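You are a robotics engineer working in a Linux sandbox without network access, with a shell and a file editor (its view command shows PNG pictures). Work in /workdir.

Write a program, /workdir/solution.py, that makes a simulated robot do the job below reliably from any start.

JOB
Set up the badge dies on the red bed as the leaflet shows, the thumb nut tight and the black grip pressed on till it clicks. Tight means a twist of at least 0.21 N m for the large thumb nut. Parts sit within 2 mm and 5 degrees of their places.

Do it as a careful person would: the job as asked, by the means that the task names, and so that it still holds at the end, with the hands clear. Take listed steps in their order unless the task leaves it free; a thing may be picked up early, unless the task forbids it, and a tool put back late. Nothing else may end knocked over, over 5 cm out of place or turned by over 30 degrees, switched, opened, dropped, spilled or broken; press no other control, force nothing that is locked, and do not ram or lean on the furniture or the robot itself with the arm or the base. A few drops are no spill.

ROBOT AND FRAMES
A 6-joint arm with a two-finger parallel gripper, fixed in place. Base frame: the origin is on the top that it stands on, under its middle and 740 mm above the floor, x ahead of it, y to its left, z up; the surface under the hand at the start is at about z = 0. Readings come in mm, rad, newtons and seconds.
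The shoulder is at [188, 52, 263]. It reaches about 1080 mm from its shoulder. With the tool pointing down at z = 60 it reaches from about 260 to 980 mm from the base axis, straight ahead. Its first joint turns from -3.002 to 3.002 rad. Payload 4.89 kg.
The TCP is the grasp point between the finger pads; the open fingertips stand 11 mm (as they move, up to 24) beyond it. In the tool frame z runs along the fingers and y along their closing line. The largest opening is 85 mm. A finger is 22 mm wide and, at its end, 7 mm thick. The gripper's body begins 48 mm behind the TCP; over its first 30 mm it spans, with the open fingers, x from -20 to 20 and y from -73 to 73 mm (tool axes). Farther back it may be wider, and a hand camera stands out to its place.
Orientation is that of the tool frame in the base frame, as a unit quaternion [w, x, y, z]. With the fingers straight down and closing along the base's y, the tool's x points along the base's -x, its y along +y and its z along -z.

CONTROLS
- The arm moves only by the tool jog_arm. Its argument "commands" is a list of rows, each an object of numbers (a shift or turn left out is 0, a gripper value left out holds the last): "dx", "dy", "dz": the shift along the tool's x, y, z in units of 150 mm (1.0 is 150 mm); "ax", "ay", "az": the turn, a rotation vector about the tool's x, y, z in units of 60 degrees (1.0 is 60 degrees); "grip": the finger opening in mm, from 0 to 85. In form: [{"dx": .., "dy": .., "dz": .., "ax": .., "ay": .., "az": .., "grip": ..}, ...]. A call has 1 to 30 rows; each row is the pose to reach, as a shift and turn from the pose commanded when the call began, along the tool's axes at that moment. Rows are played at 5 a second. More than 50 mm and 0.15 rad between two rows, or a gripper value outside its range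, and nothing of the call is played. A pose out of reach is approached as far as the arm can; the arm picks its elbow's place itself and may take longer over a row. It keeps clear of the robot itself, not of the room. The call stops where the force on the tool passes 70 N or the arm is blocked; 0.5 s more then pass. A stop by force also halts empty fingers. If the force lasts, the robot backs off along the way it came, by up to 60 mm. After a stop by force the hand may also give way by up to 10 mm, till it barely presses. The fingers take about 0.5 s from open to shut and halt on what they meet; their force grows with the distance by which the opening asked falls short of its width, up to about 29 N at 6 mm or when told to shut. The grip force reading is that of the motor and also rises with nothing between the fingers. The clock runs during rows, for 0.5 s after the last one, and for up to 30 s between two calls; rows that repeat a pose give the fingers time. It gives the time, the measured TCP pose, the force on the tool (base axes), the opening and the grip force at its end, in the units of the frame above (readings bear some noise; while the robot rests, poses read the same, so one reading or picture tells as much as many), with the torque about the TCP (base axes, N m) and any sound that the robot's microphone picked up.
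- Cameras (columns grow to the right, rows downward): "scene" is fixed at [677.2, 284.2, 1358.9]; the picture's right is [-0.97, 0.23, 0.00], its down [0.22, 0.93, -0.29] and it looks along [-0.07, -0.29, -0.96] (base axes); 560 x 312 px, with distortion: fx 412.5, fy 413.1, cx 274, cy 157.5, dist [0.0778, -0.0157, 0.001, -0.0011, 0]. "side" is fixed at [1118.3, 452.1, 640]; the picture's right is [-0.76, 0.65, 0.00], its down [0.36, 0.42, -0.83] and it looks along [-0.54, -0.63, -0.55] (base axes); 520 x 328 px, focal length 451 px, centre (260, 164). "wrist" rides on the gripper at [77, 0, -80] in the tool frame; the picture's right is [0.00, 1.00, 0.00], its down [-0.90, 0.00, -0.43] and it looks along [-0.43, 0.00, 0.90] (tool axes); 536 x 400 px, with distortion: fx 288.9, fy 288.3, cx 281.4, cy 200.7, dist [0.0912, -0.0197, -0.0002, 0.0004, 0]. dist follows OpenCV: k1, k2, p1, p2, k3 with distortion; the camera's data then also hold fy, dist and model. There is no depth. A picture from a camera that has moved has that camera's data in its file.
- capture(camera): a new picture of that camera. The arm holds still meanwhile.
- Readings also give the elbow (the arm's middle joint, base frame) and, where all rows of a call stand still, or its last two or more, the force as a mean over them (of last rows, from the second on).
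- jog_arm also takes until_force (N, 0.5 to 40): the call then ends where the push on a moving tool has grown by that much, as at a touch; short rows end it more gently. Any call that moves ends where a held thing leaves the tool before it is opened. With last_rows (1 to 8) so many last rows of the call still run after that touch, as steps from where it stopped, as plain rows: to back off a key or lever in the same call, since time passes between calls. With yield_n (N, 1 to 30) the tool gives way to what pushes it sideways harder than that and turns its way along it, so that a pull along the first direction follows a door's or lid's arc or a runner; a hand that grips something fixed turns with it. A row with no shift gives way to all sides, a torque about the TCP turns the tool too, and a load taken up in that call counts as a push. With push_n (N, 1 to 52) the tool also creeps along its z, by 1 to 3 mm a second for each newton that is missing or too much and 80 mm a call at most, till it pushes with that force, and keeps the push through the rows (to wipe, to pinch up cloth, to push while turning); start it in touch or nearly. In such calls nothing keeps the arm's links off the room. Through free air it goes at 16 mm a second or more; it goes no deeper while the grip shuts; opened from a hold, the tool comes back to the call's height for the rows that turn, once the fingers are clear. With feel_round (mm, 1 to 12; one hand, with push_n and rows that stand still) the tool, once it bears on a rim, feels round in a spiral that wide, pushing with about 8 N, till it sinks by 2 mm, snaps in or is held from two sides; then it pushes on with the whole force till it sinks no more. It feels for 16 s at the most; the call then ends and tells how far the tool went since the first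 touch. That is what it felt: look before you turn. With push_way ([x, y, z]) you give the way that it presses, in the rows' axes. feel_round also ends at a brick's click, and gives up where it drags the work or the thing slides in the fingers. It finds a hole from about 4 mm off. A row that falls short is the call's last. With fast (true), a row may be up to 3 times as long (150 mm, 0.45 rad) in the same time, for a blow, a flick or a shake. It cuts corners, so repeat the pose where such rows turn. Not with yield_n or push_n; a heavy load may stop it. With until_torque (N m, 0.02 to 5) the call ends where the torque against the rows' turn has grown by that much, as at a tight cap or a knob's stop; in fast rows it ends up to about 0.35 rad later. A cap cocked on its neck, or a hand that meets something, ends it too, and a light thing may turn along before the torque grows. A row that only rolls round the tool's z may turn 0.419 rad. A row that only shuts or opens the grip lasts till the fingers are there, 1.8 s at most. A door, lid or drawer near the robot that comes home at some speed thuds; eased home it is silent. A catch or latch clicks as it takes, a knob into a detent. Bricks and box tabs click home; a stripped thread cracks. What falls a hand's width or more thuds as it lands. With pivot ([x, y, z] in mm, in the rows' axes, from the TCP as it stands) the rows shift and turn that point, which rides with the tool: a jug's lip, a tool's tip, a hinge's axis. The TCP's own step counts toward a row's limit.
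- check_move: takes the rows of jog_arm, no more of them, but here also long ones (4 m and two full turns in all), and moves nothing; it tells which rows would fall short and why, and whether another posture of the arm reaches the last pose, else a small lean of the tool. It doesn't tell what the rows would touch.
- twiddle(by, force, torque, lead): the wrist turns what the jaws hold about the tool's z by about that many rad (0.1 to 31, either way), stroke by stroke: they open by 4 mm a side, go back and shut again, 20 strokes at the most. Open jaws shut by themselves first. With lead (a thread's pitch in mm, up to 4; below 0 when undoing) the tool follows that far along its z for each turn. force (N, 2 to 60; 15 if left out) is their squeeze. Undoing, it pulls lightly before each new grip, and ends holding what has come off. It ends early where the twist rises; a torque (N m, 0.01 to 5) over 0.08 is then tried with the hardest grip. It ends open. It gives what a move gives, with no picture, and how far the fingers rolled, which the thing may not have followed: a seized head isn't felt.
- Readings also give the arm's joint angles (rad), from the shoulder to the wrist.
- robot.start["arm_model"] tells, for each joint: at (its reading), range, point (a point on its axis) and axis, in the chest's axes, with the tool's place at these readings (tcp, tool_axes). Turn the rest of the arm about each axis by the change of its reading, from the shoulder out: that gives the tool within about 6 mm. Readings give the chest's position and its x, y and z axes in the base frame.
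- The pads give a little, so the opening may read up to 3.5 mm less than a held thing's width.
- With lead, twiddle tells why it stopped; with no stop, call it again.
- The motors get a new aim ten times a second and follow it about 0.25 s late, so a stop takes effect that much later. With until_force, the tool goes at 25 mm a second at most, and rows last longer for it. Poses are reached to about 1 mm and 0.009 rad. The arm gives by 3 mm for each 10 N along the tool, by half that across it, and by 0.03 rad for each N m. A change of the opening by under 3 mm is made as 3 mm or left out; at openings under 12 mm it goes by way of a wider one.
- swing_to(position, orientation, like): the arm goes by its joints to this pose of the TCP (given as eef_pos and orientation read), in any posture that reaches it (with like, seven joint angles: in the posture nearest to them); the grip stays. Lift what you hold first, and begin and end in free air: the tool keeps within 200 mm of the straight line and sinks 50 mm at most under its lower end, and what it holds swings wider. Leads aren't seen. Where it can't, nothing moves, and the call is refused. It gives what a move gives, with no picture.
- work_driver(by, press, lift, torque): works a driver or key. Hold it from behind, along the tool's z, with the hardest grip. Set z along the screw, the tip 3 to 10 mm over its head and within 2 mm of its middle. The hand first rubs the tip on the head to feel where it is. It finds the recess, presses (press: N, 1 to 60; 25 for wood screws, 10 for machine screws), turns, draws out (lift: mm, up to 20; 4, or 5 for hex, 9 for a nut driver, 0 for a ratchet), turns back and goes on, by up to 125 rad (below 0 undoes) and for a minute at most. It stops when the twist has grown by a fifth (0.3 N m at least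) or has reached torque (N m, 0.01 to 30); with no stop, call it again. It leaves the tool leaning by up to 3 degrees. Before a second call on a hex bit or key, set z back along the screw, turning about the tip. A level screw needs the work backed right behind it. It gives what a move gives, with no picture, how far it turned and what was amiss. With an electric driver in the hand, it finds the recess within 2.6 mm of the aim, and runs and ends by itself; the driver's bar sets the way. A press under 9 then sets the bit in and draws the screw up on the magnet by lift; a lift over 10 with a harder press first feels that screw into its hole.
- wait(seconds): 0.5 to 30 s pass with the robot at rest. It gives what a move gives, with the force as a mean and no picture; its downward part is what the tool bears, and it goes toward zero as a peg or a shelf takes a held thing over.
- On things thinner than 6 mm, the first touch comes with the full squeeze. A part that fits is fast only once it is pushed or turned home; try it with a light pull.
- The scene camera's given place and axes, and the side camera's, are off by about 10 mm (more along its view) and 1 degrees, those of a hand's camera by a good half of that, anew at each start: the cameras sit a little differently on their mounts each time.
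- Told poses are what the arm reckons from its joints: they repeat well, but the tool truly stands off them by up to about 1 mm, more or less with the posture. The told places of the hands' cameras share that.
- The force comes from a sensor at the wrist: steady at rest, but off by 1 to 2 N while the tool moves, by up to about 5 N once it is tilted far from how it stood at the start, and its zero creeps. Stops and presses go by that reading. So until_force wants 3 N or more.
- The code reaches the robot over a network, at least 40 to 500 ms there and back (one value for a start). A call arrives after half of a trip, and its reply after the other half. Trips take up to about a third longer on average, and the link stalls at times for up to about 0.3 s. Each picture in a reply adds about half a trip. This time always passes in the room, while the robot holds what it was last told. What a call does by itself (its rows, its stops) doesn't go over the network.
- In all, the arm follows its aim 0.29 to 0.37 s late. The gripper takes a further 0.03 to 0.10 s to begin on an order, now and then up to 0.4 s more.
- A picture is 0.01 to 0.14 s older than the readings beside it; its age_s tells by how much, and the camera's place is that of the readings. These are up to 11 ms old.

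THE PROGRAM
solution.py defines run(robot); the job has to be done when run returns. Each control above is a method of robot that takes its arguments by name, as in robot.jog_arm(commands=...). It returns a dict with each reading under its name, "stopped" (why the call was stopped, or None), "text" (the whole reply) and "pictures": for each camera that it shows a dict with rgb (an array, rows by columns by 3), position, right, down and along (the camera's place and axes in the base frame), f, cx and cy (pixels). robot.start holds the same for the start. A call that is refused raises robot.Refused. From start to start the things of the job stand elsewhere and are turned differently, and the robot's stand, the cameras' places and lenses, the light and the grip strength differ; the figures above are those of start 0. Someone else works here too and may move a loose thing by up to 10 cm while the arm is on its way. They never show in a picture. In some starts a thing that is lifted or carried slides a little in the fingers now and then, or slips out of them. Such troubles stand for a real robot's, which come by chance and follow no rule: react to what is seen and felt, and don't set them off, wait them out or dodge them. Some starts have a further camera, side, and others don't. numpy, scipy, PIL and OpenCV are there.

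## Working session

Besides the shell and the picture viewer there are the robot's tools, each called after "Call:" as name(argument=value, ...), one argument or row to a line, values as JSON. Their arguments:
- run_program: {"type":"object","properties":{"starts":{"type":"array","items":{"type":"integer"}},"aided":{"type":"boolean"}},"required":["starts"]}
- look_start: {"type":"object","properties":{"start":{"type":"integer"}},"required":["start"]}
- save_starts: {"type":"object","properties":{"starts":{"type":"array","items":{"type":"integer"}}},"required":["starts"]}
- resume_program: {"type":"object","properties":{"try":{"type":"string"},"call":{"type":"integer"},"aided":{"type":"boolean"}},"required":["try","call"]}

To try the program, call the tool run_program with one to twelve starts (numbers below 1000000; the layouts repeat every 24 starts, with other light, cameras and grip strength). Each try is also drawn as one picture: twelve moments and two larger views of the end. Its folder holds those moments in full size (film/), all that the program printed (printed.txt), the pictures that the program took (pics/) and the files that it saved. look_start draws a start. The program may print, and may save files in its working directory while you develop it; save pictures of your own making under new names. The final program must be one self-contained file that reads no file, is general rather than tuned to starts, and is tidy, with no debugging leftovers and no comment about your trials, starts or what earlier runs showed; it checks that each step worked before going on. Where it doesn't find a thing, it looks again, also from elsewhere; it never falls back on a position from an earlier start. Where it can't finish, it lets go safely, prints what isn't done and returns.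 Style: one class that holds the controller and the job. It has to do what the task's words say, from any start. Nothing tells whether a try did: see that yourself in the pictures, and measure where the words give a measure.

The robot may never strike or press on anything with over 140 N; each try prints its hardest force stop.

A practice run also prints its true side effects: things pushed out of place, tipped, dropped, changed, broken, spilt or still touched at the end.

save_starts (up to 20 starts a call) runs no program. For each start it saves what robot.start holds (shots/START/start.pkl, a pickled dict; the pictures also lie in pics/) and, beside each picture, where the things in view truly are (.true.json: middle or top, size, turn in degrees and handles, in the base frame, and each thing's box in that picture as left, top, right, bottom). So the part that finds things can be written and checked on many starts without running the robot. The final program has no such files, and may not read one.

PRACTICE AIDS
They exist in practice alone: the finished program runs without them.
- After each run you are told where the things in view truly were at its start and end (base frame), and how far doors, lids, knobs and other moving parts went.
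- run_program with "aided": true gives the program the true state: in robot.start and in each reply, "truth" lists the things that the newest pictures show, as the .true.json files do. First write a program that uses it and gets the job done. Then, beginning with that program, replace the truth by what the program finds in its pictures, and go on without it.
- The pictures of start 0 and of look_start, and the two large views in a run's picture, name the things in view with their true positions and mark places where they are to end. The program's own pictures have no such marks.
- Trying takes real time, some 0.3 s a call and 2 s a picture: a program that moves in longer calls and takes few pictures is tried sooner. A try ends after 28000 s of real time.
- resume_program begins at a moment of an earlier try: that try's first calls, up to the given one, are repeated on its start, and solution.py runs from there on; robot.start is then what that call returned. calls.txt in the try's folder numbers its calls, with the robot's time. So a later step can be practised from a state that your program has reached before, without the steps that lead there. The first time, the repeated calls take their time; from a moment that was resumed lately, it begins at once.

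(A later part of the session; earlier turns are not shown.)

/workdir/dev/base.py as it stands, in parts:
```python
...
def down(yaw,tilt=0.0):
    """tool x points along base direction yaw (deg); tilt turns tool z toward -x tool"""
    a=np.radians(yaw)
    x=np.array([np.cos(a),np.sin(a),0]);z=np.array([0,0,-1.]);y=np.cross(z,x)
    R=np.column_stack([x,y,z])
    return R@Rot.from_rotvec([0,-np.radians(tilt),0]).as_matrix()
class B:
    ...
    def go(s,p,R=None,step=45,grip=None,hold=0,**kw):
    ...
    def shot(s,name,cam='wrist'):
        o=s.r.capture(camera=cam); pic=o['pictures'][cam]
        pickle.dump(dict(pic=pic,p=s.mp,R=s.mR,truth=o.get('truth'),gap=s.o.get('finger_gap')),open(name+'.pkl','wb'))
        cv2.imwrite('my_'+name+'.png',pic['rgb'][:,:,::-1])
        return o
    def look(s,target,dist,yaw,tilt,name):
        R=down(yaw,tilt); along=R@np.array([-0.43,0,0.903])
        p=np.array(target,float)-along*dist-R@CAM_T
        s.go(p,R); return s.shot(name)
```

Call:
run_program(
  starts=[0],
  aided=true,
)

```text
start 0: the program ran to its end; ended at 50 s after 32 calls; force stops 0; side effects: none; picture: runs/004_start0/film.png
truly, at the start (base frame, mm): die plate middle [503.0, -287.0, 12.0], turned 19.0 degrees; nylon collar middle [701.0, -260.0, 6.0], turned 95.0 degrees; flat die middle [337.0, -214.0, 13.0], turned 134.0 degrees; blue die ring middle [745.0, -93.0, 8.0], turned -92.0 degrees; cupped die middle [832.0, -364.0, 13.0], turned -19.0 degrees; green die ring middle [571.0, -66.0, 8.0], turned 117.0 degrees; large thumb nut middle [836.0, -31.0, 8.0], turned -16.0 degrees; plate grip middle [431.0, -69.0, 13.0], turned 178.0 degrees; leaflet middle [547.0, -479.0, 133.0], turned -177.0 degrees; bead tube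 middle [12.0, -390.0, 37.0], turned 162.0 degrees
truly, at the end (base frame, mm): die plate middle [503.0, -287.0, 12.0], turned 19.0 degrees; nylon collar middle [701.0, -260.0, 6.0], turned 95.0 degrees; flat die middle [337.0, -214.0, 13.0], turned 134.0 degrees; blue die ring middle [745.0, -93.0, 8.0], turned -92.0 degrees; cupped die middle [832.0, -364.0, 13.0], turned -19.0 degrees; green die ring middle [571.0, -66.0, 8.0], turned 117.0 degrees; large thumb nut middle [836.0, -31.0, 8.0], turned -16.0 degrees; plate grip middle [431.0, -69.0, 13.0], turned 178.0 degrees; leaflet middle [547.0, -479.0, 133.0], turned -177.0 degrees
dict_keys(['stopped', 'text', 'time', 'eef_pos', 'orientation', 'contact_force', 'ft_torque', 'finger_gap', 'grasp_force', 'joint angles', 'elbow', 'chest position', 'chest axes', 'truth', 'pictures', 'arm_model'])
[{'name': 'die plate', 'centre': [503.0, -287.0, 12.0], 'size': [212.0, 46.0, 24.0], 'yaw': 19.0, 'tilt': 0, 'foot_top_z': [0.0, 24.0]}, {'name': 'nylon collar', 'centre': [701.0, -260.0, 6.0], 'size': [22.0, 22.0, 11.0], 'yaw': 95.0, 'tilt': 0, 'foot_top_z': [0.0, 11.0]}, {'name': 'flat die', 'centre': [337.0, -214.0, 13.0], 'size': [46.0, 46.0, 26.0], 'yaw': 134.0, 'tilt': 0, 'foot_top_z': [0.0, 26.0]}, {'name': 'blue die ring', 'centre': [745.0, -93.0, 8.0], 'size': [48.0, 48.0, 16.0], 'yaw': -92.0, 'tilt': 0, 'foot_top_z': [0.0, 16.0]}, {'name': 'cupped die', 'centre': [832.0, -364.0, 13.0], 'size': [46.0, 46.0, 26.0], 'yaw': -19.0, 'tilt': 0, 'foot_top_z': [0.0, 26.0]}, {'name': 'green die ring', 'centre': [571.0, -66.0, 8.0], 'size': [48.0, 48.0, 16.0], 'yaw': 117.0, 'tilt': 0, 'foot_top_z': [0.0, 16.0]}, {'name': 'large thumb nut', 'centre': [836.0, -31.0, 8.0], 'size': [30.0, 30.0, 15.0], 'yaw': -16.0, 'tilt': 0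, 'foot_top_z': [0.0, 15.0]}, {'name': 'plate grip', 'centre': [431.0, -69.0, 13.0], 'size': [22.0, 22.0, 26.0], 'yaw': 178.0, 'tilt': 0, 'foot_top_z': [0.0, 26.0]}, {'name': 'leaflet', 'centre': [547.0, -479.0, 133.0], 'size': [420.0, 193.0, 265.0], 'yaw': -177.0, 'tilt': 0, 'foot_top_z': [0.0, 265.0]}, {'name': 'bead tube', 'centre': [12.0, -390.0, 37.0], 'size': [27.0, 27.0, 74.0], 'yaw': 162.0, 'tilt': 0, 'foot_top_z': [0.0, 74.0]}]
time: 1.9
eef_pos: [449.8, -199.1, 330.1]
orientation: [-0.001, 0.0, 1.0, -0.002]
contact_force: [0.7, -0.3, -0.1]
ft_torque: [0.05, 0.07, 0.01]
finger_gap: 85.1
grasp_force: 0.1
joint angles: [-0.78, -0.14, 0.0, 2.0, 1.861, 1.574, -0.78]
elbow: [23.0, 46.0, 684.0]
joints allow a turn about the tool's z of: [3.84, -2.269]
chest position: [0.1, -0.1, 263.0]
chest axes: [[1.0, 0.0001, 0.0], [-0.0001, 1.0, 0.0], [0.0, 0.0, 1.0]] dict_keys([])
time: 48.9
eef_pos: [514.3, -287.3, 110.9]
orientation: [0.001, 0.001, 1.0, 0.001]
contact_force: [0.1, 0.0, 0.5]
ft_torque: [0.0, 0.01, 0.0]
finger_gap: 85.1
grasp_force: 0.0
joint angles: [-0.817, 0.407, 0.0, 2.035, 2.442, 1.569, -0.815]
elbow: [180.0, -118.0, 652.9]
joints allow a turn about the tool's z of: [3.84, -2.094]
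chest position: [0.1, -0.1, 263.0]
chest axes: [[1.0, -0.0001, 0.0], [0.0001, 1.0, 0.0], [0.0, 0.0, 1.0]]
```

```bash
cd /workdir; ls runs/004_start0 runs/004_start0/*/; cat runs/004_start0/calls.txt | head; cd runs/004_start0; python3 -c "
import cv2,numpy as np,glob,os
d=os.path.dirname(glob.glob('**/my_L.png',recursive=True)[0]) or '.'
f=lambda n:cv2.imread(f'{d}/my_{n}.png')
cv2.imwrite('/workdir/dev/a.png',cv2.resize(f('L')[::-1,::-1],None,fx=3,fy=3,interpolation=cv2.INTER_CUBIC))
cv2.imwrite('/workdir/dev/b.png',np.vstack([np.hstack([f(f'L{r}{k}')[::-1,::-1] for k in range(3)]) for r in range(3)]))
cv2.imwrite('/workdir/dev/c.png',np.hstack([f(n) for n in ['bed','bed2','plate']]))
"
```

```text
runs/004_start0:
L.pkl
L00.pkl
L01.pkl
L02.pkl
L10.pkl
L11.pkl
L12.pkl
L20.pkl
L21.pkl
L22.pkl
bed.pkl
bed2.pkl
calls.txt
film
film.png
my_L.png
my_L00.png
my_L01.png
my_L02.png
my_L10.png
my_L11.png
my_L12.png
my_L20.png
my_L21.png
my_L22.png
my_bed.png
my_bed2.png
my_plate.png
pics
plate.pkl
printed.txt
solution.py

runs/004_start0/film/:
00_0s.png
01_7s.png
02_12s.png
03_12s.png
04_17s.png
05_22s.png
06_29s.png
07_35s.png
08_40s.png
09_40s.png
10_46s.png
11_50s.png

runs/004_start0/pics/:
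000_scene.json
000_scene.png
000_side.json
000_side.png
000_wrist.json
000_wrist.png
006_wrist.json
006_wrist.png
008_wrist.json
008_wrist.png
011_wrist.json
011_wrist.png
013_wrist.json
013_wrist.png
016_wrist.json
016_wrist.png
019_wrist.json
019_wrist.png
021_wrist.json
021_wrist.png
024_wrist.json
024_wrist.png
026_wrist.json
026_wrist.png
029_wrist.json
029_wrist.png
035_wrist.json
035_wrist.png
038_wrist.json
038_wrist.png
040_wrist.json
040_wrist.png
1 1.9 s jog_arm
2 4.2 s jog_arm
3 6.6 s jog_arm
4 8.6 s jog_arm
5 9.0 s capture
6 11.3 s jog_arm
7 11.8 s capture
8 13.9 s jog_arm
9 14.3 s capture
10 16.5 s jog_arm
```

View /workdir/dev/a.png

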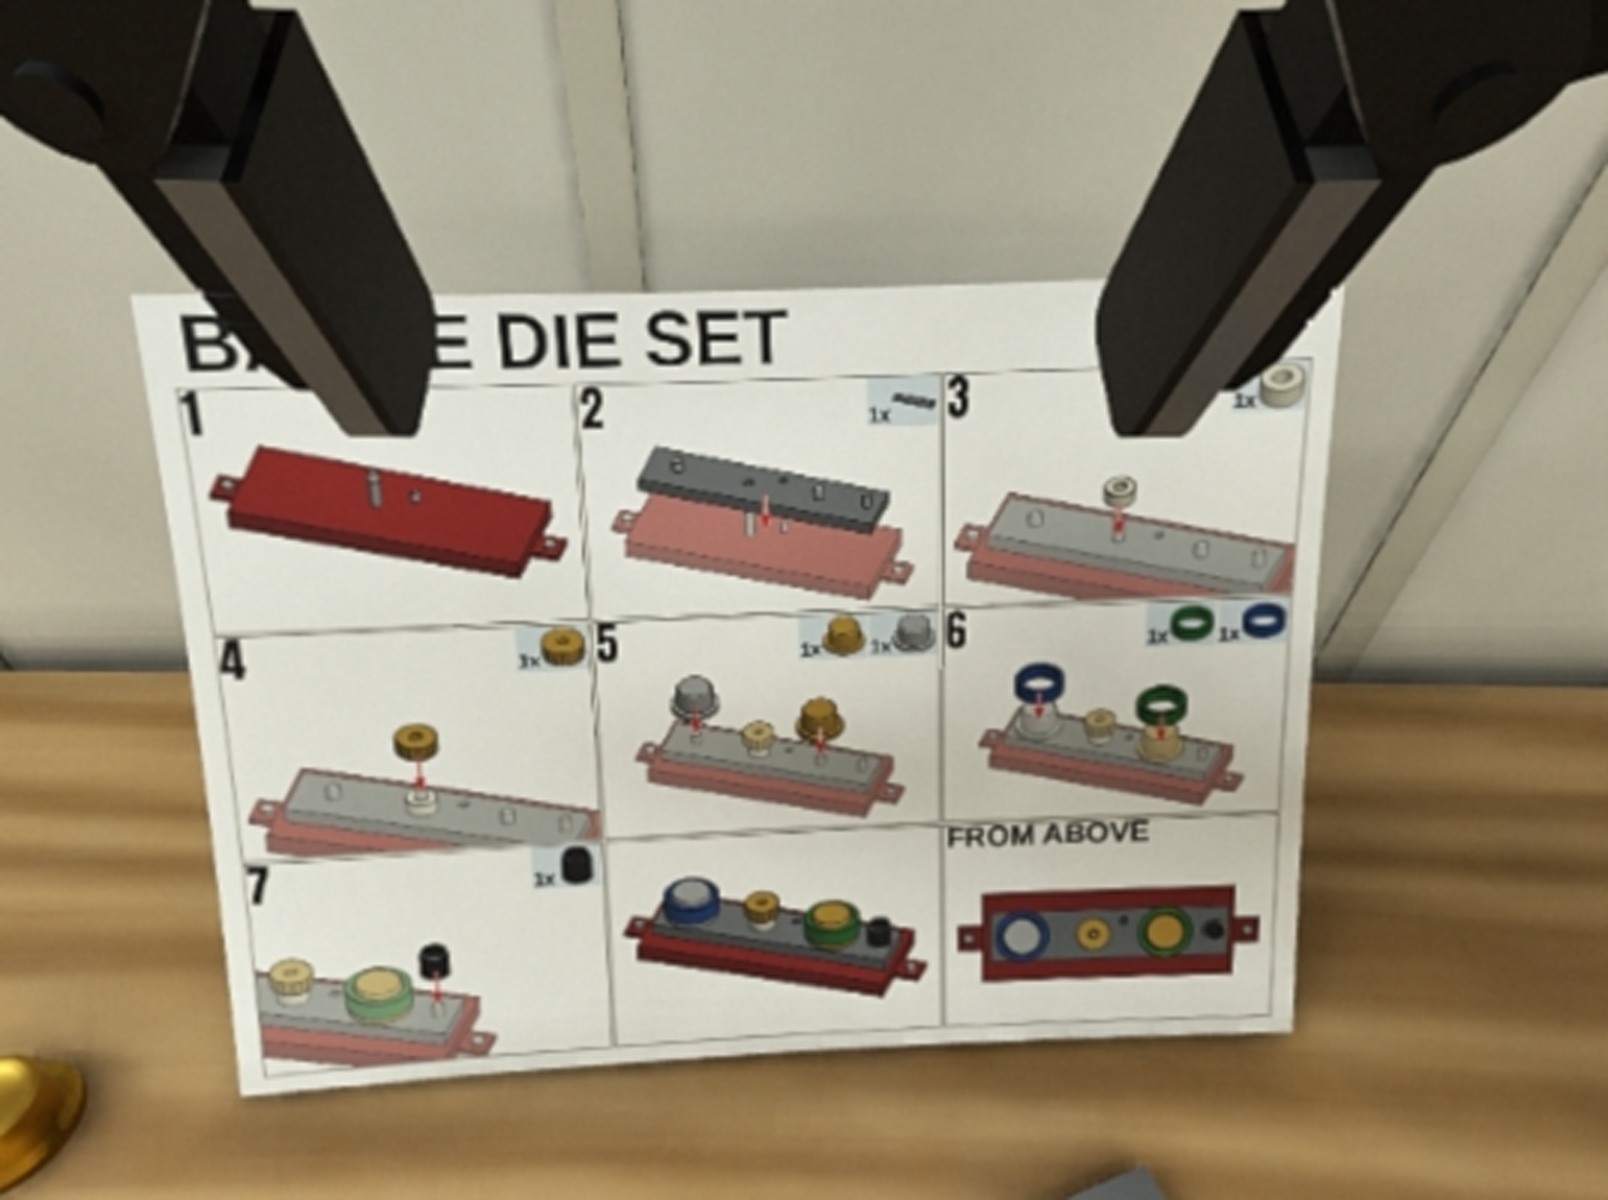

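View /workdir/dev/b.png

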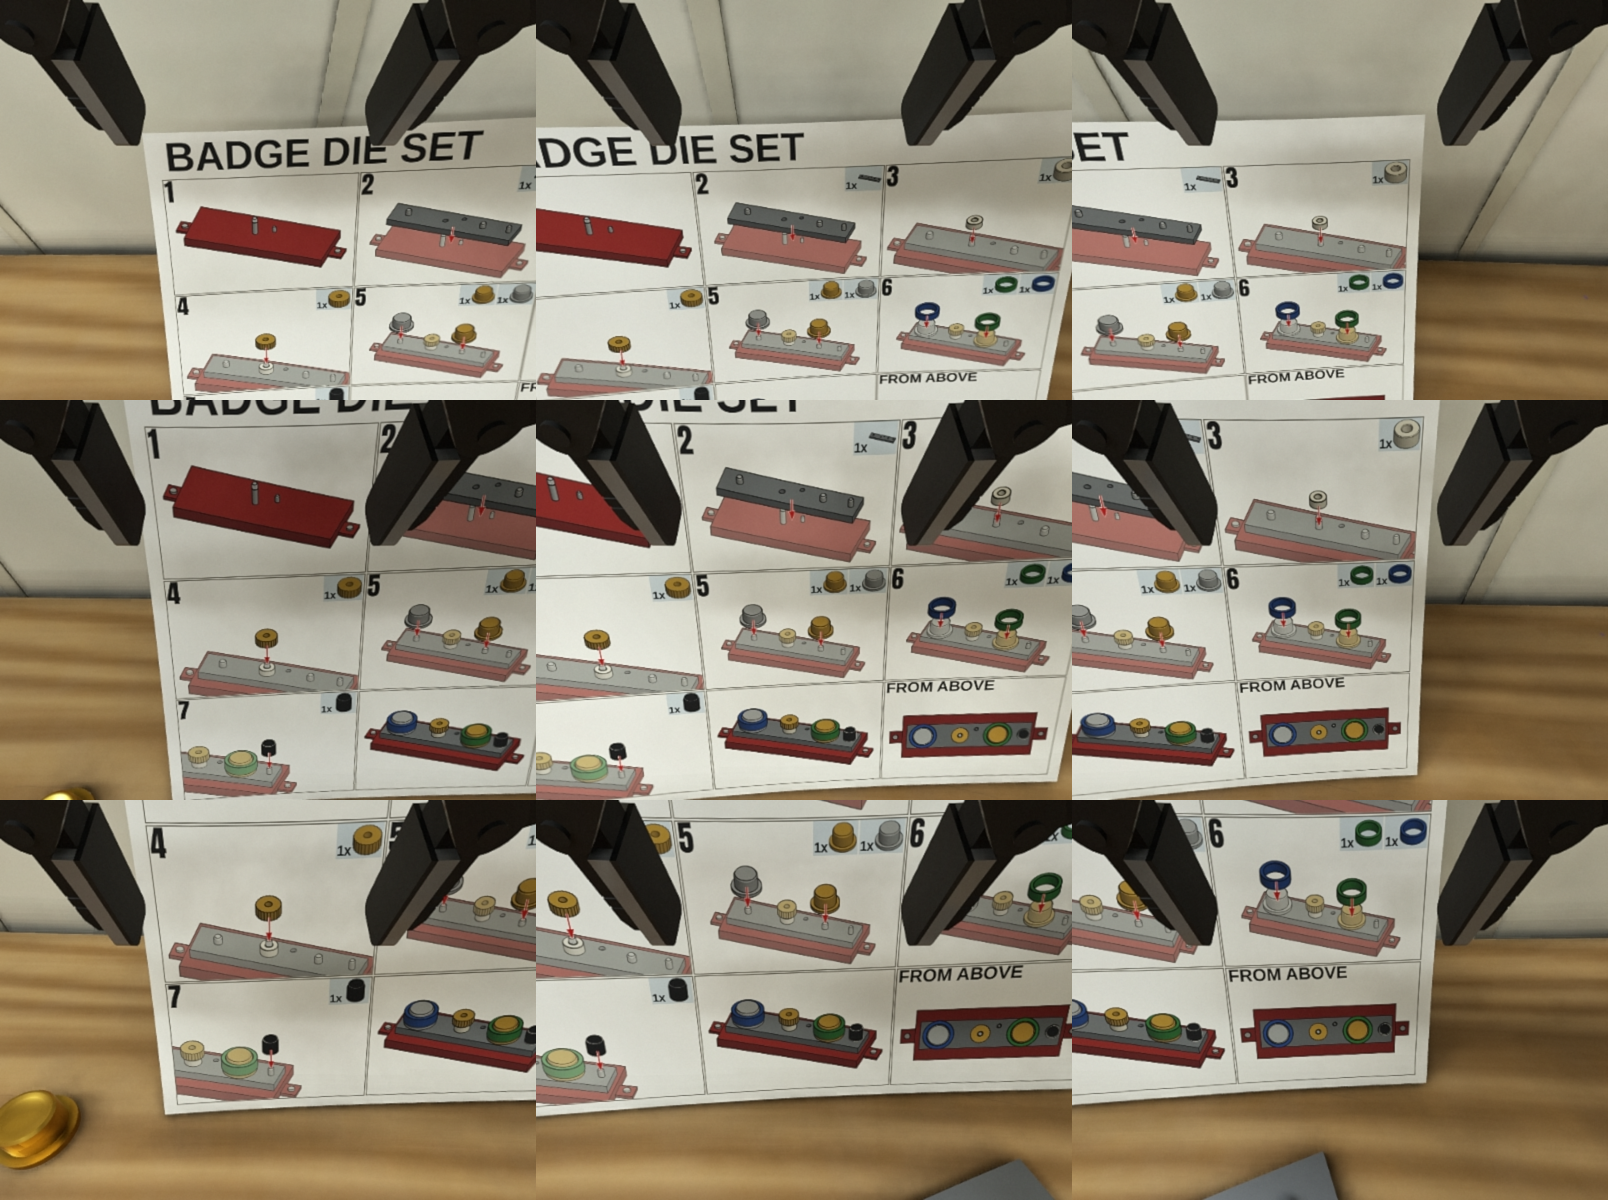

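View /workdir/dev/c.png

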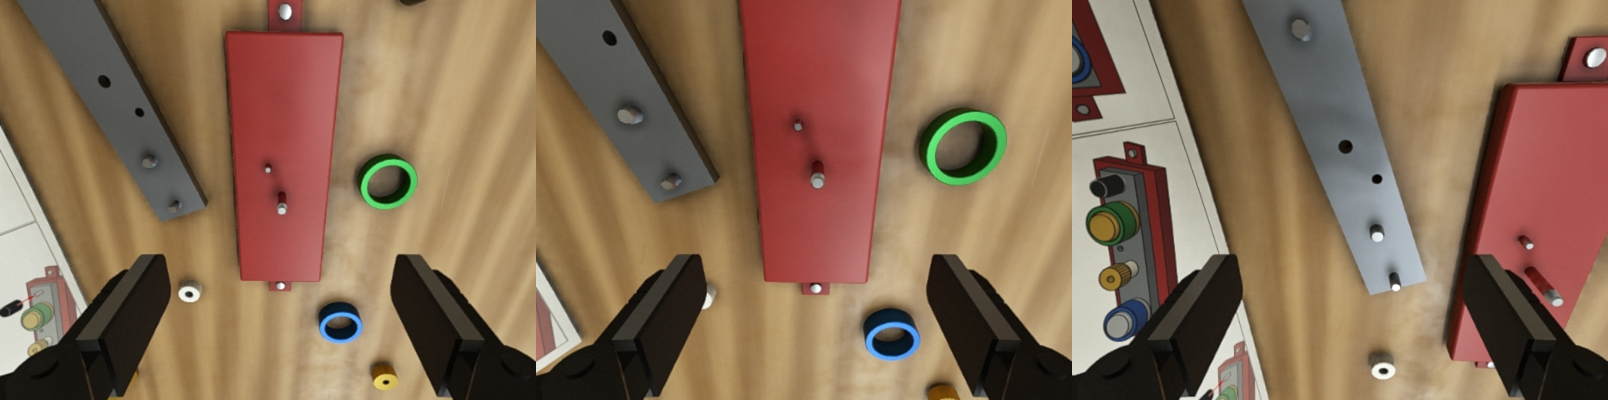

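```bash
cd /workdir; cat > dev/chk.py <<'E'
import pickle,cv2,numpy as np,json
def proj(p,P):
    d=np.asarray(P,float)-p['position']; X=np.stack([d@p['right'],d@p['down'],d@p['along']],-1)
    x=X[...,0]/X[...,2];y=X[...,1]/X[...,2]
    if 'dist' in p:
        k1,k2,p1,p2,k3=p['dist'];r=x*x+y*y;g=1+k1*r+k2*r*r
        x,y=x*g+2*p1*x*y+p2*(r+2*x*x),y*g+p1*(r+2*y*y)+2*p2*x*y
    return np.stack([p['f']*x+p['cx'],p.get('fy',p['f'])*y+p['cy']],-1)
ims=[]
for i in range(24):
    d=pickle.load(open(f'shots/{i}/start.pkl','rb'))
    m=d['arm_model']; p=d['pictures']['scene']
    th={}
    for c in d['pictures']:
        for t in json.load(open(f'shots/{i}/pics/000_{c}.true.json'))['things']: th[t['name']]=t
    j=np.array(m['point'][0][:2])
    rr={n:np.linalg.norm(np.array(t['centre'][:2])-j) for n,t in th.items() if n not in('leaflet','bead tube','paint bottle')}
    w=d['pictures']['wrist']
    print(i,m['point'][0],d['chest position'],np.round(d['joint angles'],2),'far',max(rr,key=rr.get),round(max(rr.values())),'near',round(min(rr.values())),w['cx'],w['cy'],w['f'],w['dist'][:2])
    im=p['rgb'][:,:,::-1]
    g=im.min(2); mk=((im.max(2).astype(int)-g)<45)&(g>170)
    n,lab,st,ce=cv2.connectedComponentsWithStats(cv2.morphologyEx(mk.astype(np.uint8),cv2.MORPH_CLOSE,np.ones((3,3))))
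    if 'leaflet' in th: c=proj(p,np.array(th['leaflet']['centre'])+[0,0,-40])
    else: c={4:(330,270),6:(320,60),7:(320,110),9:(150,160),10:(280,50),11:(290,45),13:(210,55),15:(250,80),20:(190,85)}[i]
    ims.append(cv2.resize(cv2.getRectSubPix(im,(140,120),tuple(map(float,c))),None,fx=2,fy=2,interpolation=cv2.INTER_CUBIC))
cv2.imwrite('dev/a.png',np.vstack([np.hstack(ims[r*6:r*6+6]) for r in range(4)]))
E
python3 dev/chk.py
```

```text
0 [60.0, 0.0, 0.0] [0.1, -0.3, 263.0] [-1.19  0.01  0.    1.99  1.99  1.57 -1.19] far cupped die 854 near 350 281.4 200.7 288.9 [ 0.0912 -0.0197]
1 [60.0, 0.0, 0.0] [0.0, -0.3, 262.9] [-1.07 -0.08  0.    2.14  2.06  1.57 -1.07] far cupped die 885 near 342 281.4 200.7 288.9 [ 0.0912 -0.0197]
2 [60.0, 0.0, 0.0] [0.0, -0.0, 263.2] [-1.27  0.2   0.    1.67  1.87  1.57 -1.27] far nylon collar 850 near 296 281.4 200.7 288.9 [ 0.0912 -0.0197]
3 [60.0, 0.0, 0.0] [0.2, -0.3, 262.9] [-1.35  0.16  0.    1.7   1.85  1.57 -1.35] far nylon collar 850 near 344 281.4 200.7 288.9 [ 0.0912 -0.0197]
4 [60.0, 0.0, 0.0] [0.0, 0.1, 263.0] [-0.15 -0.11  0.    2.02  1.91  1.57 -0.15] far blue die ring 932 near 304 281.4 200.7 288.9 [ 0.0912 -0.0197]
5 [60.0, 0.0, 0.0] [0.2, -0.0, 263.0] [0.12 0.15 0.   1.69 1.84 1.57 0.12] far flat die 825 near 323 281.4 200.7 288.9 [ 0.0912 -0.0197]
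6 [60.0, 0.0, 0.0] [-0.1, 0.0, 263.0] [-1.96  0.18  0.    1.62  1.79  1.57 -1.96] far flat die 839 near 355 281.4 200.7 288.9 [ 0.0912 -0.0197]
7 [60.0, 0.0, 0.0] [-0.1, 0.1, 262.9] [-1.61 -0.12  0.    2.02  1.9   1.57 -1.61] far cupped die 919 near 245 281.4 200.7 288.9 [ 0.0912 -0.0197]
8 [60.0, 0.0, 0.0] [0.1, -0.0, 262.9] [-1.46  0.01  0.    2.01  2.03  1.57 -1.46] far blue die ring 719 near 306 281.4 200.7 288.9 [ 0.0912 -0.0197]
9 [60.0, 0.0, 0.0] [-0.1, 1.6, 263.1] [-0.05  0.14  0.    1.72  1.86  1.57 -0.05] far large thumb nut 960 near 287 281.4 200.7 288.9 [ 0.0912 -0.0197]
10 [60.0, 0.0, 0.0] [0.0, -0.7, 263.1] [-1.07 -0.24  0.    2.05  1.8   1.57 -1.07] far cupped die 956 near 447 281.4 200.7 288.9 [ 0.0912 -0.0197]
11 [60.0, 0.0, 0.0] [-0.1, -0.1, 263.0] [-0.45 -0.03  0.    2.05  2.03  1.57 -0.45] far large thumb nut 907 near 321 281.4 200.7 288.9 [ 0.0912 -0.0197]
12 [60.0, 0.0, 0.0] [-0.1, -0.0, 262.9] [-1.02  0.    0.    1.94  1.94  1.57 -1.02] far cupped die 866 near 258 281.4 200.7 288.9 [ 0.0912 -0.0197]
13 [60.0, 0.0, 0.0] [-0.0, -0.1, 263.0] [ 0.05 -0.01  0.    1.83  1.83  1.57  0.05] far cupped die 791 near 211 281.4 200.7 288.9 [ 0.0912 -0.0197]
14 [60.0, 0.0, 0.0] [0.1, 0.0, 263.0] [-1.16 -0.05  0.    2.02  1.97  1.57 -1.16] far nylon collar 927 near 286 281.4 200.7 288.9 [ 0.0912 -0.0197]
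15 [60.0, 0.0, 0.0] [0.0, -0.2, 263.1] [-0.23 -0.1   0.    2.15  2.06  1.57 -0.23] far large thumb nut 831 near 384 281.4 200.7 288.9 [ 0.0912 -0.0197]
16 [60.0, 0.0, 0.0] [-0.1, 0.0, 262.7] [-0.88 -0.02  0.    2.06  2.04  1.57 -0.88] far large thumb nut 773 near 350 281.4 200.7 288.9 [ 0.0912 -0.0197]
17 [60.0, 0.0, 0.0] [0.1, 0.1, 262.9] [-1.48  0.12  0.    1.67  1.78  1.57 -1.48] far cupped die 910 near 319 281.4 200.7 288.9 [ 0.0912 -0.0197]
18 [60.0, 0.0, 0.0] [-0.1, 1.3, 263.1] [-0.73  0.03  0.    1.96  1.99  1.57 -0.72] far nylon collar 912 near 278 281.4 200.7 288.9 [ 0.0912 -0.0197]
19 [60.0, 0.0, 0.0] [-0.2, -0.0, 262.9] [-1.35  0.1   0.    1.93  2.03  1.57 -1.35] far blue die ring 956 near 409 281.4 200.7 288.9 [ 0.0912 -0.0197]
20 [60.0, 0.0, 0.0] [-0.1, 0.0, 263.0] [-0.5  -0.01  0.    1.91  1.89  1.57 -0.5 ] far blue die ring 948 near 373 281.4 200.7 288.9 [ 0.0912 -0.0197]
21 [60.0, 0.0, 0.0] [-0.8, -0.2, 263.0] [-0.62  0.2   0.    1.72  1.92  1.57 -0.61] far nylon collar 926 near 339 281.4 200.7 288.9 [ 0.0912 -0.0197]
22 [60.0, 0.0, 0.0] [0.1, 0.1, 263.1] [-1.2  -0.18  0.    2.02  1.84  1.57 -1.2 ] far nylon collar 788 near 329 281.4 200.7 288.9 [ 0.0912 -0.0197]
23 [60.0, 0.0, 0.0] [-0.1, 0.1, 262.9] [-1.12 -0.06  0.    1.92  1.86  1.57 -1.11] far cupped die 888 near 311 281.4 200.7 288.9 [ 0.0912 -0.0197]
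```

View /workdir/dev/a.png

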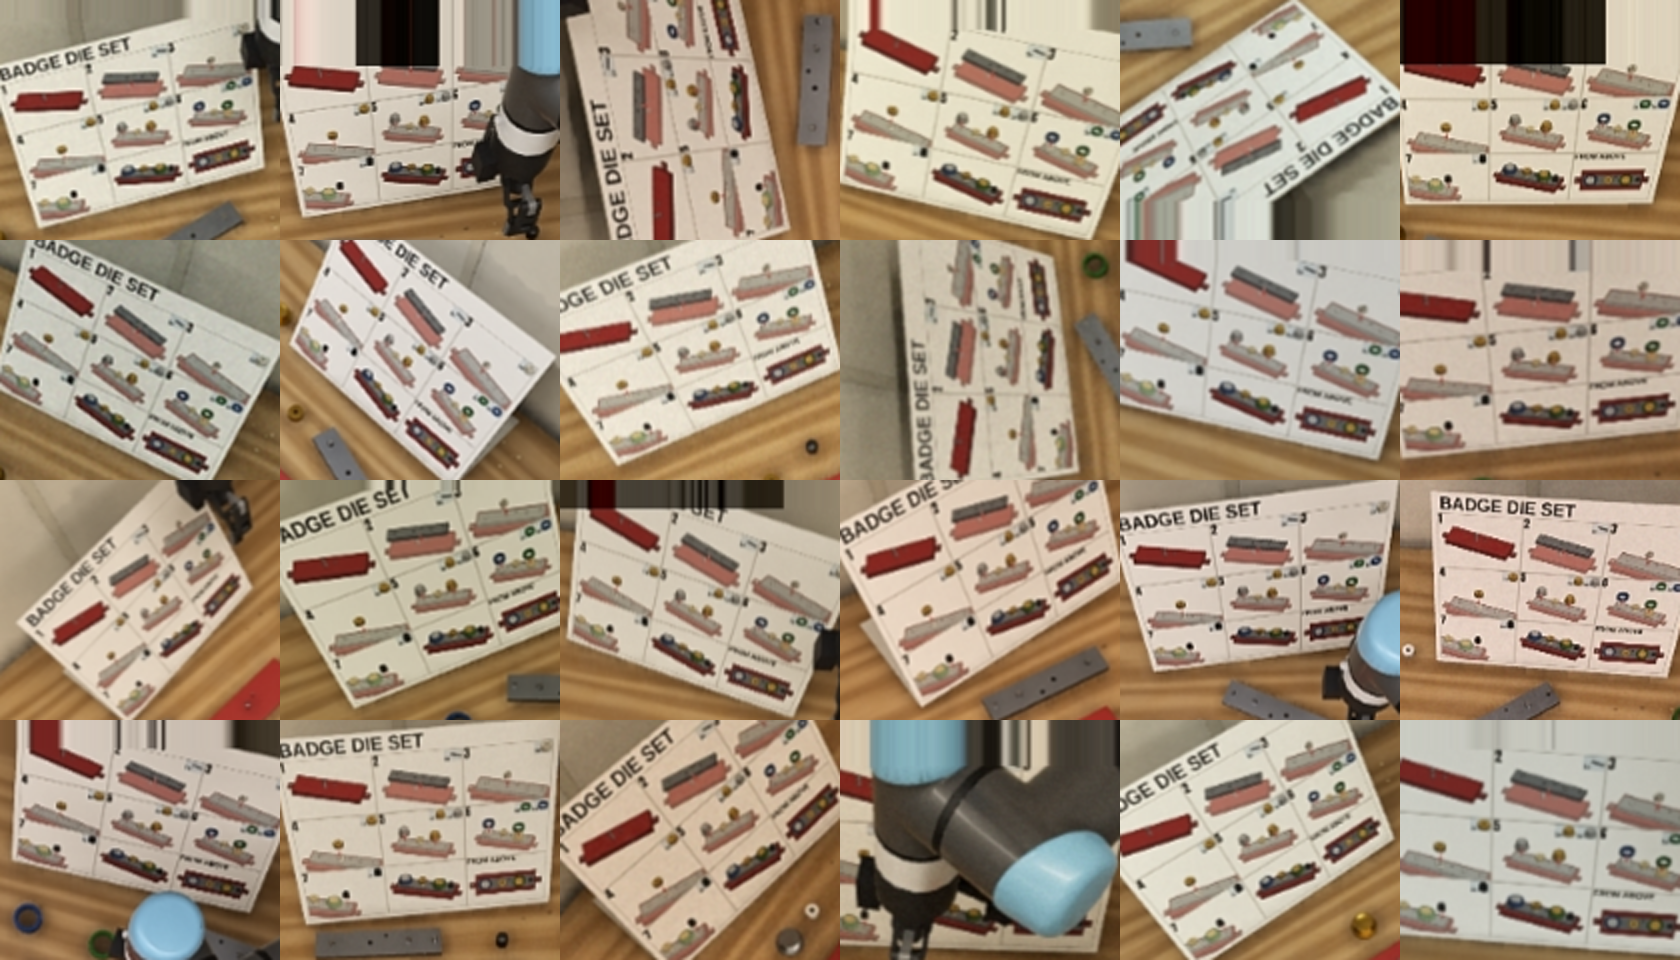

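```bash
cd /workdir; cat dev/base.py > solution.py; cat >> solution.py <<'E'
def run(robot):
    b=B(robot)
    b.go([450,-200,330])
    T={t['name']:t['centre'] for t in robot.start['truth']}
    yaw=180
    def turn(to):
        nonlocal yaw
        while abs(to-yaw)>120:
            yaw+=120*np.sign(to-yaw); b.go(b.p,down(yaw))
        yaw=to
    for y in (180,240,300,120,60,0):
        turn(y)
        b.look([585,-165,20],230,y,0,f'bed_{y}')
        b.look([595,-165,30],165,y,-10 if y%120 else 12,f'bedn_{y}')
    for y in (60,120,180):
        turn(y)
        b.look([503,-287,10],200,y,0,f'plate_{y}')
    for n,c in T.items():
        if n in('leaflet','bead tube','die plate'): continue
        k=n.split()[0]
        for y,t,d in ((180,-10,135),(130,25,130)):
            turn(y)
            b.go([b.p[0],b.p[1],130])
            R=down(y,t)
            p=np.array(c)-R@np.array([22,0,38])
            b.go([p[0],p[1],130],R)
            b.go(p+[0,0,10],R)
            b.shot(f'{k}_{y}')
    b.go([b.p[0],b.p[1],130],down(180))
    b.go([560,-165,130])
    b.go([600,-165,75],down(130,35)); b.shot('stud_a')
    b.go([610,-150,60],down(130,45)); b.shot('stud_b')
    b.go([560,-165,130],down(180))
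    b.go([450,50,60])
    for g in (85,60,46,30,22,10,0):
        b.go([450,50,32],grip=g,hold=4)
        b.shot(f'gap_{g}')
        o=b.go([450,50,5],until_force=4,step=3)
        print(g,o['finger_gap'],o['eef_pos'],o['contact_force'],o['stopped'])
        b.go([450,50,32])
E
```

```text
(no output)
```

Call:
run_program(
  starts=[0],
  aided=true,
)

```text
start 0: the program ran to its end; ended at 199 s after 124 calls; force stops 0; side effects: none; picture: runs/005_start0/film.png
truly, at the start (base frame, mm): die plate middle [503.0, -287.0, 12.0], turned 19.0 degrees; nylon collar middle [701.0, -260.0, 6.0], turned 95.0 degrees; flat die middle [337.0, -214.0, 13.0], turned 134.0 degrees; blue die ring middle [745.0, -93.0, 8.0], turned -92.0 degrees; cupped die middle [832.0, -364.0, 13.0], turned -19.0 degrees; green die ring middle [571.0, -66.0, 8.0], turned 117.0 degrees; large thumb nut middle [836.0, -31.0, 8.0], turned -16.0 degrees; plate grip middle [431.0, -69.0, 13.0], turned 178.0 degrees; leaflet middle [547.0, -479.0, 133.0], turned -177.0 degrees; bead tube middle [12.0, -390.0, 37.0], turned 162.0 degrees
truly, at the end (base frame, mm): die plate middle [503.0, -287.0, 12.0], turned 19.0 degrees; nylon collar middle [701.0, -260.0, 6.0], turned 95.0 degrees; flat die middle [340.0, -145.0, 13.0], turned 132.0 degrees; blue die ring middle [745.0, -93.0, 8.0], turned -92.0 degrees; cupped die middle [832.0, -364.0, 13.0], turned -19.0 degrees; green die ring middle [571.0, -66.0, 8.0], turned 117.0 degrees; large thumb nut middle [836.0, -31.0, 8.0], turned -16.0 degrees; plate grip middle [431.0, -69.0, 13.0], turned 178.0 degrees
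.2  11. ] [450, 50, 5]
85 85.1 [449.3, 50.2, 11.0] [-0.2, -0.9, 1.9] stopped in row 9: the force on the tool changed by as much as was asked; the commanded pose now lies on the row's line, as far along as the tool got
STOP stopped in row 7: the force on the tool changed by as much as was asked; the commanded pose now lies on the row's line, as far along as the tool got [450.2  50.1  19.2] [450, 50, 5]
60 60.5 [450.2, 50.1, 19.2] [0.0, 0.2, 2.0] stopped in row 7: the force on the tool changed by as much as was asked; the commanded pose now lies on the row's line, as far along as the tool got
STOP stopped in row 6: the force on the tool changed by as much as was asked; the commanded pose now lies on the row's line, as far along as the tool got [449.7  50.1  21.7] [450, 50, 5]
46 46.1 [449.7, 50.1, 21.7] [0.6, -0.4, 2.3] stopped in row 6: the force on the tool changed by as much as was asked; the commanded pose now lies on the row's line, as far along as the tool got
STOP stopped in row 5: the force on the tool changed by as much as was asked; the commanded pose now lies on the row's line, as far along as the tool got [449.7  49.8  23.8] [450, 50, 5]
30 30.1 [449.7, 49.8, 23.8] [-0.5, 0.5, 2.1] stopped in row 5: the force on the tool changed by as much as was asked; the commanded pose now lies on the row's line, as far along as the tool got
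STOP stopped in row 5: the force on the tool changed by as much as was asked; the commanded pose now lies on the row's line, as far along as the tool got [450.5  49.8  24.1] [450, 50, 5]
22 22.3 [450.5, 49.8, 24.1] [0.2, 0.0, 1.4] stopped in row 5: the force on the tool changed by as much as was asked; the commanded pose now lies on the row's line, as far along as the tool got
STOP stopped in row 5: the force on the tool changed by as much as was asked; the commanded pose now lies on the row's line, as far along as the tool got [449.8  50.5  24.5] [450, 50, 5]
10 10.4 [449.8, 50.5, 24.5] [-0.1, 0.1, 1.3] stopped in row 5: the force on the tool changed by as much as was asked; the commanded pose now lies on the row's line, as far along as the tool got
STOP stopped in row 5: the force on the tool changed by as much as was asked; the commanded pose now lies on the row's line, as far along as the tool got [450.6  50.4  24. ] [450, 50, 5]
0 0.0 [450.6, 50.4, 24.0] [-0.3, 1.1, 1.6] stopped in row 5: the force on the tool changed by as much as was asked; the commanded pose now lies on the row's line, as far along as the tool got
```

```bash
cd /workdir; ls runs; cd runs/005_start0; python3 -c "
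import cv2,numpy as np,glob,os
f=lambda n:cv2.imread(f'my_{n}.png')
ks=['nylon','flat','blue','cupped','green','large','plate']
print(sorted(glob.glob('my_*')))
def crop(n): return cv2.resize(f(n)[70:290,170:390],None,fx=1.8,fy=1.8,interpolation=cv2.INTER_CUBIC)
ims=[crop(f'{k}_{y}') for k in ks for y in (180,130)]+[crop('stud_a'),crop('stud_b')]
cv2.imwrite('/workdir/dev/a.png',np.vstack([np.hstack(ims[r*4:r*4+4]) for r in range(4)]))
"
```

```text
002_start1
004_start0
005_start0
['my_bed_0.png', 'my_bed_120.png', 'my_bed_180.png', 'my_bed_240.png', 'my_bed_300.png', 'my_bed_60.png', 'my_bedn_0.png', 'my_bedn_120.png', 'my_bedn_180.png', 'my_bedn_240.png', 'my_bedn_300.png', 'my_bedn_60.png', 'my_blue_130.png', 'my_blue_180.png', 'my_cupped_130.png', 'my_cupped_180.png', 'my_flat_130.png', 'my_flat_180.png', 'my_gap_0.png', 'my_gap_10.png', 'my_gap_22.png', 'my_gap_30.png', 'my_gap_46.png', 'my_gap_60.png', 'my_gap_85.png', 'my_green_130.png', 'my_green_180.png', 'my_large_130.png', 'my_large_180.png', 'my_nylon_130.png', 'my_nylon_180.png', 'my_plate_120.png', 'my_plate_130.png', 'my_plate_180.png', 'my_plate_60.png', 'my_stud_a.png', 'my_stud_b.png']
```

View /workdir/dev/a.png

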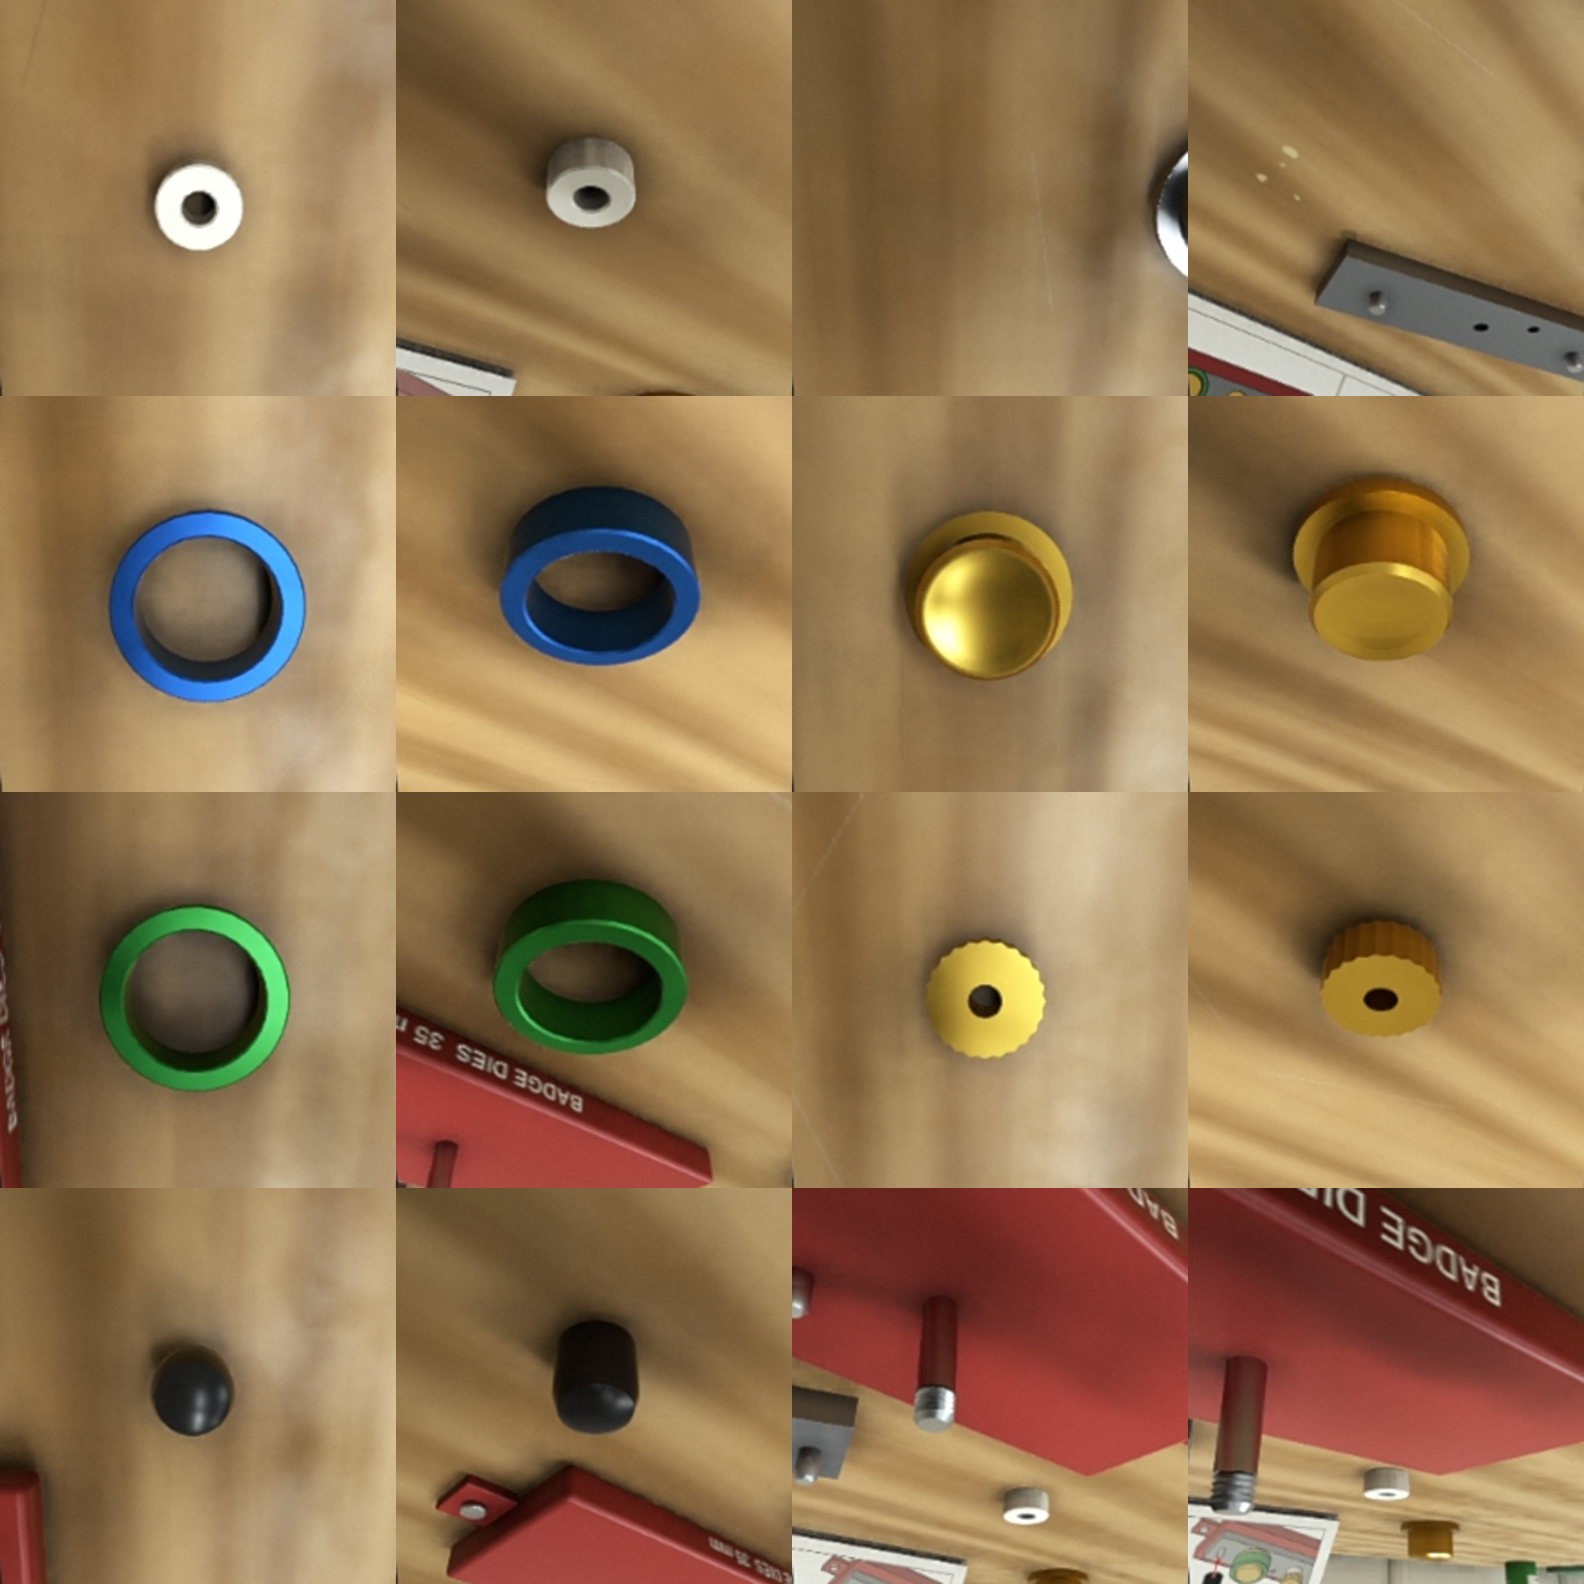

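```bash
cd /workdir; cat > dev/vis.py <<'E'
import numpy as np, cv2, pickle
from scipy.spatial.transform import Rotation as Rot
from scipy.optimize import least_squares
class V:
    def __init__(s,pic,fix=np.zeros(6)):
        s.pic=pic; s.rgb=pic['rgb']; s.p0=np.array(pic['position'],float)
        u,_,vt=np.linalg.svd(np.column_stack([pic['right'],pic['down'],pic['along']])); s.R0=u@vt
        s.K=np.array([[pic['f'],0,pic['cx']],[0,pic.get('fy',pic['f']),pic['cy']],[0,0,1]]); s.D=np.array(pic.get('dist',np.zeros(5)),float)
        s.set(fix)
    def set(s,fix):
        s.p=s.p0+s.R0@fix[:3]; s.R=s.R0@Rot.from_rotvec(fix[3:6]).as_matrix()
    def proj(s,P):
        X=(np.asarray(P,float)-s.p)@s.R; x=X[...,0]/X[...,2];y=X[...,1]/X[...,2]
        k1,k2,p1,p2,k3=s.D;r=x*x+y*y;g=1+k1*r+k2*r*r
        x,y=x*g+2*p1*x*y+p2*(r+2*x*x),y*g+p1*(r+2*y*y)+2*p2*x*y
        return np.stack([s.K[0,0]*x+s.K[0,2],s.K[1,1]*y+s.K[1,2]],-1)
    def ray(s,uv):
        n=cv2.undistortPointsIter(np.asarray(uv,float).reshape(-1,1,2),s.K,s.D,None,None,(3,30,1e-9)).reshape(-1,2)
        return np.c_[n,np.ones(len(n))]@s.R.T
    def onz(s,uv,z):
        d=s.ray(uv); return s.p+d*((z-s.p[2])/d[:,2:3])
    def flat(s,c,z,hw,hh,res,yaw=0):
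        X,Y=np.meshgrid(np.arange(-hw,hw+1e-6,res),np.arange(hh,-hh-1e-6,-res)); a=np.radians(yaw)
        P=np.stack([c[0]+X*np.cos(a)-Y*np.sin(a),c[1]+X*np.sin(a)+Y*np.cos(a),X*0+z],-1); uv=s.proj(P).astype(np.float32)
        return cv2.remap(s.rgb,uv[...,0],uv[...,1],cv2.INTER_CUBIC)
def load(run,n,fix=np.zeros(6)):
    d=pickle.load(open(f'/workdir/runs/{run}/{n}.pkl','rb')); v=V(d['pic'],fix); v.d=d; return v
E
cat > dev/ba.py <<'E'
from vis import *
import glob,os,itertools
run='005_start0'
names=[f'bed_{y}' for y in (0,60,120,180,240,300)]+[f'bedn_{y}' for y in (0,60,120,180,240,300)]+['plate_60','plate_120']
vs=[load(run,n) for n in names]
sift=cv2.SIFT_create(contrastThreshold=0.012)
F=[]
for v in vs:
    g=cv2.cvtColor(v.rgb,cv2.COLOR_RGB2GRAY); m=np.full(g.shape,255,np.uint8); m[245:,:175]=0; m[245:,385:]=0
    k,d=sift.detectAndCompute(g,m); F.append((np.array([q.pt for q in k])-0.25,d))
M=[]
for i,j in itertools.combinations(range(len(vs)),2):
    for a,b in cv2.BFMatcher().knnMatch(F[i][1],F[j][1],k=2):
        if a.distance<0.7*b.distance: M.append((i,j,F[i][0][a.queryIdx],F[j][0][a.trainIdx]))
I=np.array([m[0] for m in M]);J=np.array([m[1] for m in M])
for v in vs: v.set(np.zeros(6))
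A=np.array([vs[m[0]].ray(m[2])[0]@vs[m[0]].R for m in M]);Bq=np.array([vs[m[1]].ray(m[3])[0]@vs[m[1]].R for m in M])
def res(x):
    for v in vs: v.set(x)
    Rs=np.array([v.R for v in vs]);ps=np.array([v.p for v in vs])
    a=np.einsum('nij,nj->ni',Rs[I],A);b=np.einsum('nij,nj->ni',Rs[J],Bq);n=np.cross(a,b);n/=np.linalg.norm(n,axis=1)[:,None]
    return ((ps[I]-ps[J])*n).sum(1)
x=np.zeros(6)
for s in (5,2,0.7,0.3):
    x=least_squares(res,x,loss='cauchy',f_scale=s,x_scale=[1,1,1,.003,.003,.003]).x; r=res(x); print(len(r),np.round(x,4),np.median(abs(r)),(abs(r)<0.5).sum())
np.save('fix0.npy',x)
ims=[v.flat((580,-160),18,135,60,0.33,-4) for v in vs[:4]]+[v.flat((503,-287),10,135,60,0.33,19) for v in vs[-2:]]
cv2.imwrite('a.png',np.vstack([np.hstack(ims[r*2:r*2+2]) for r in range(3)])[:,:,::-1])
E
cd dev; python3 ba.py
```

```text
1021 [ 7.745000e-01  1.739390e+01  1.604032e+02 -4.174000e-01  2.640000e-02
  1.790000e-02] 7.3448421502377315 86
1021 [ 9.130000e-01  3.269310e+01  1.583624e+02 -4.521000e-01  2.210000e-02
  9.600000e-03] 8.725546877560031 187
1021 [ 8.734000e-01  3.538300e+01  1.558409e+02 -4.621000e-01  1.350000e-02
 -3.000000e-04] 9.035889064675331 233
1021 [ 8.898000e-01  3.548280e+01  1.559616e+02 -4.666000e-01  1.170000e-02
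 -8.300000e-03] 8.999529449718187 242
```

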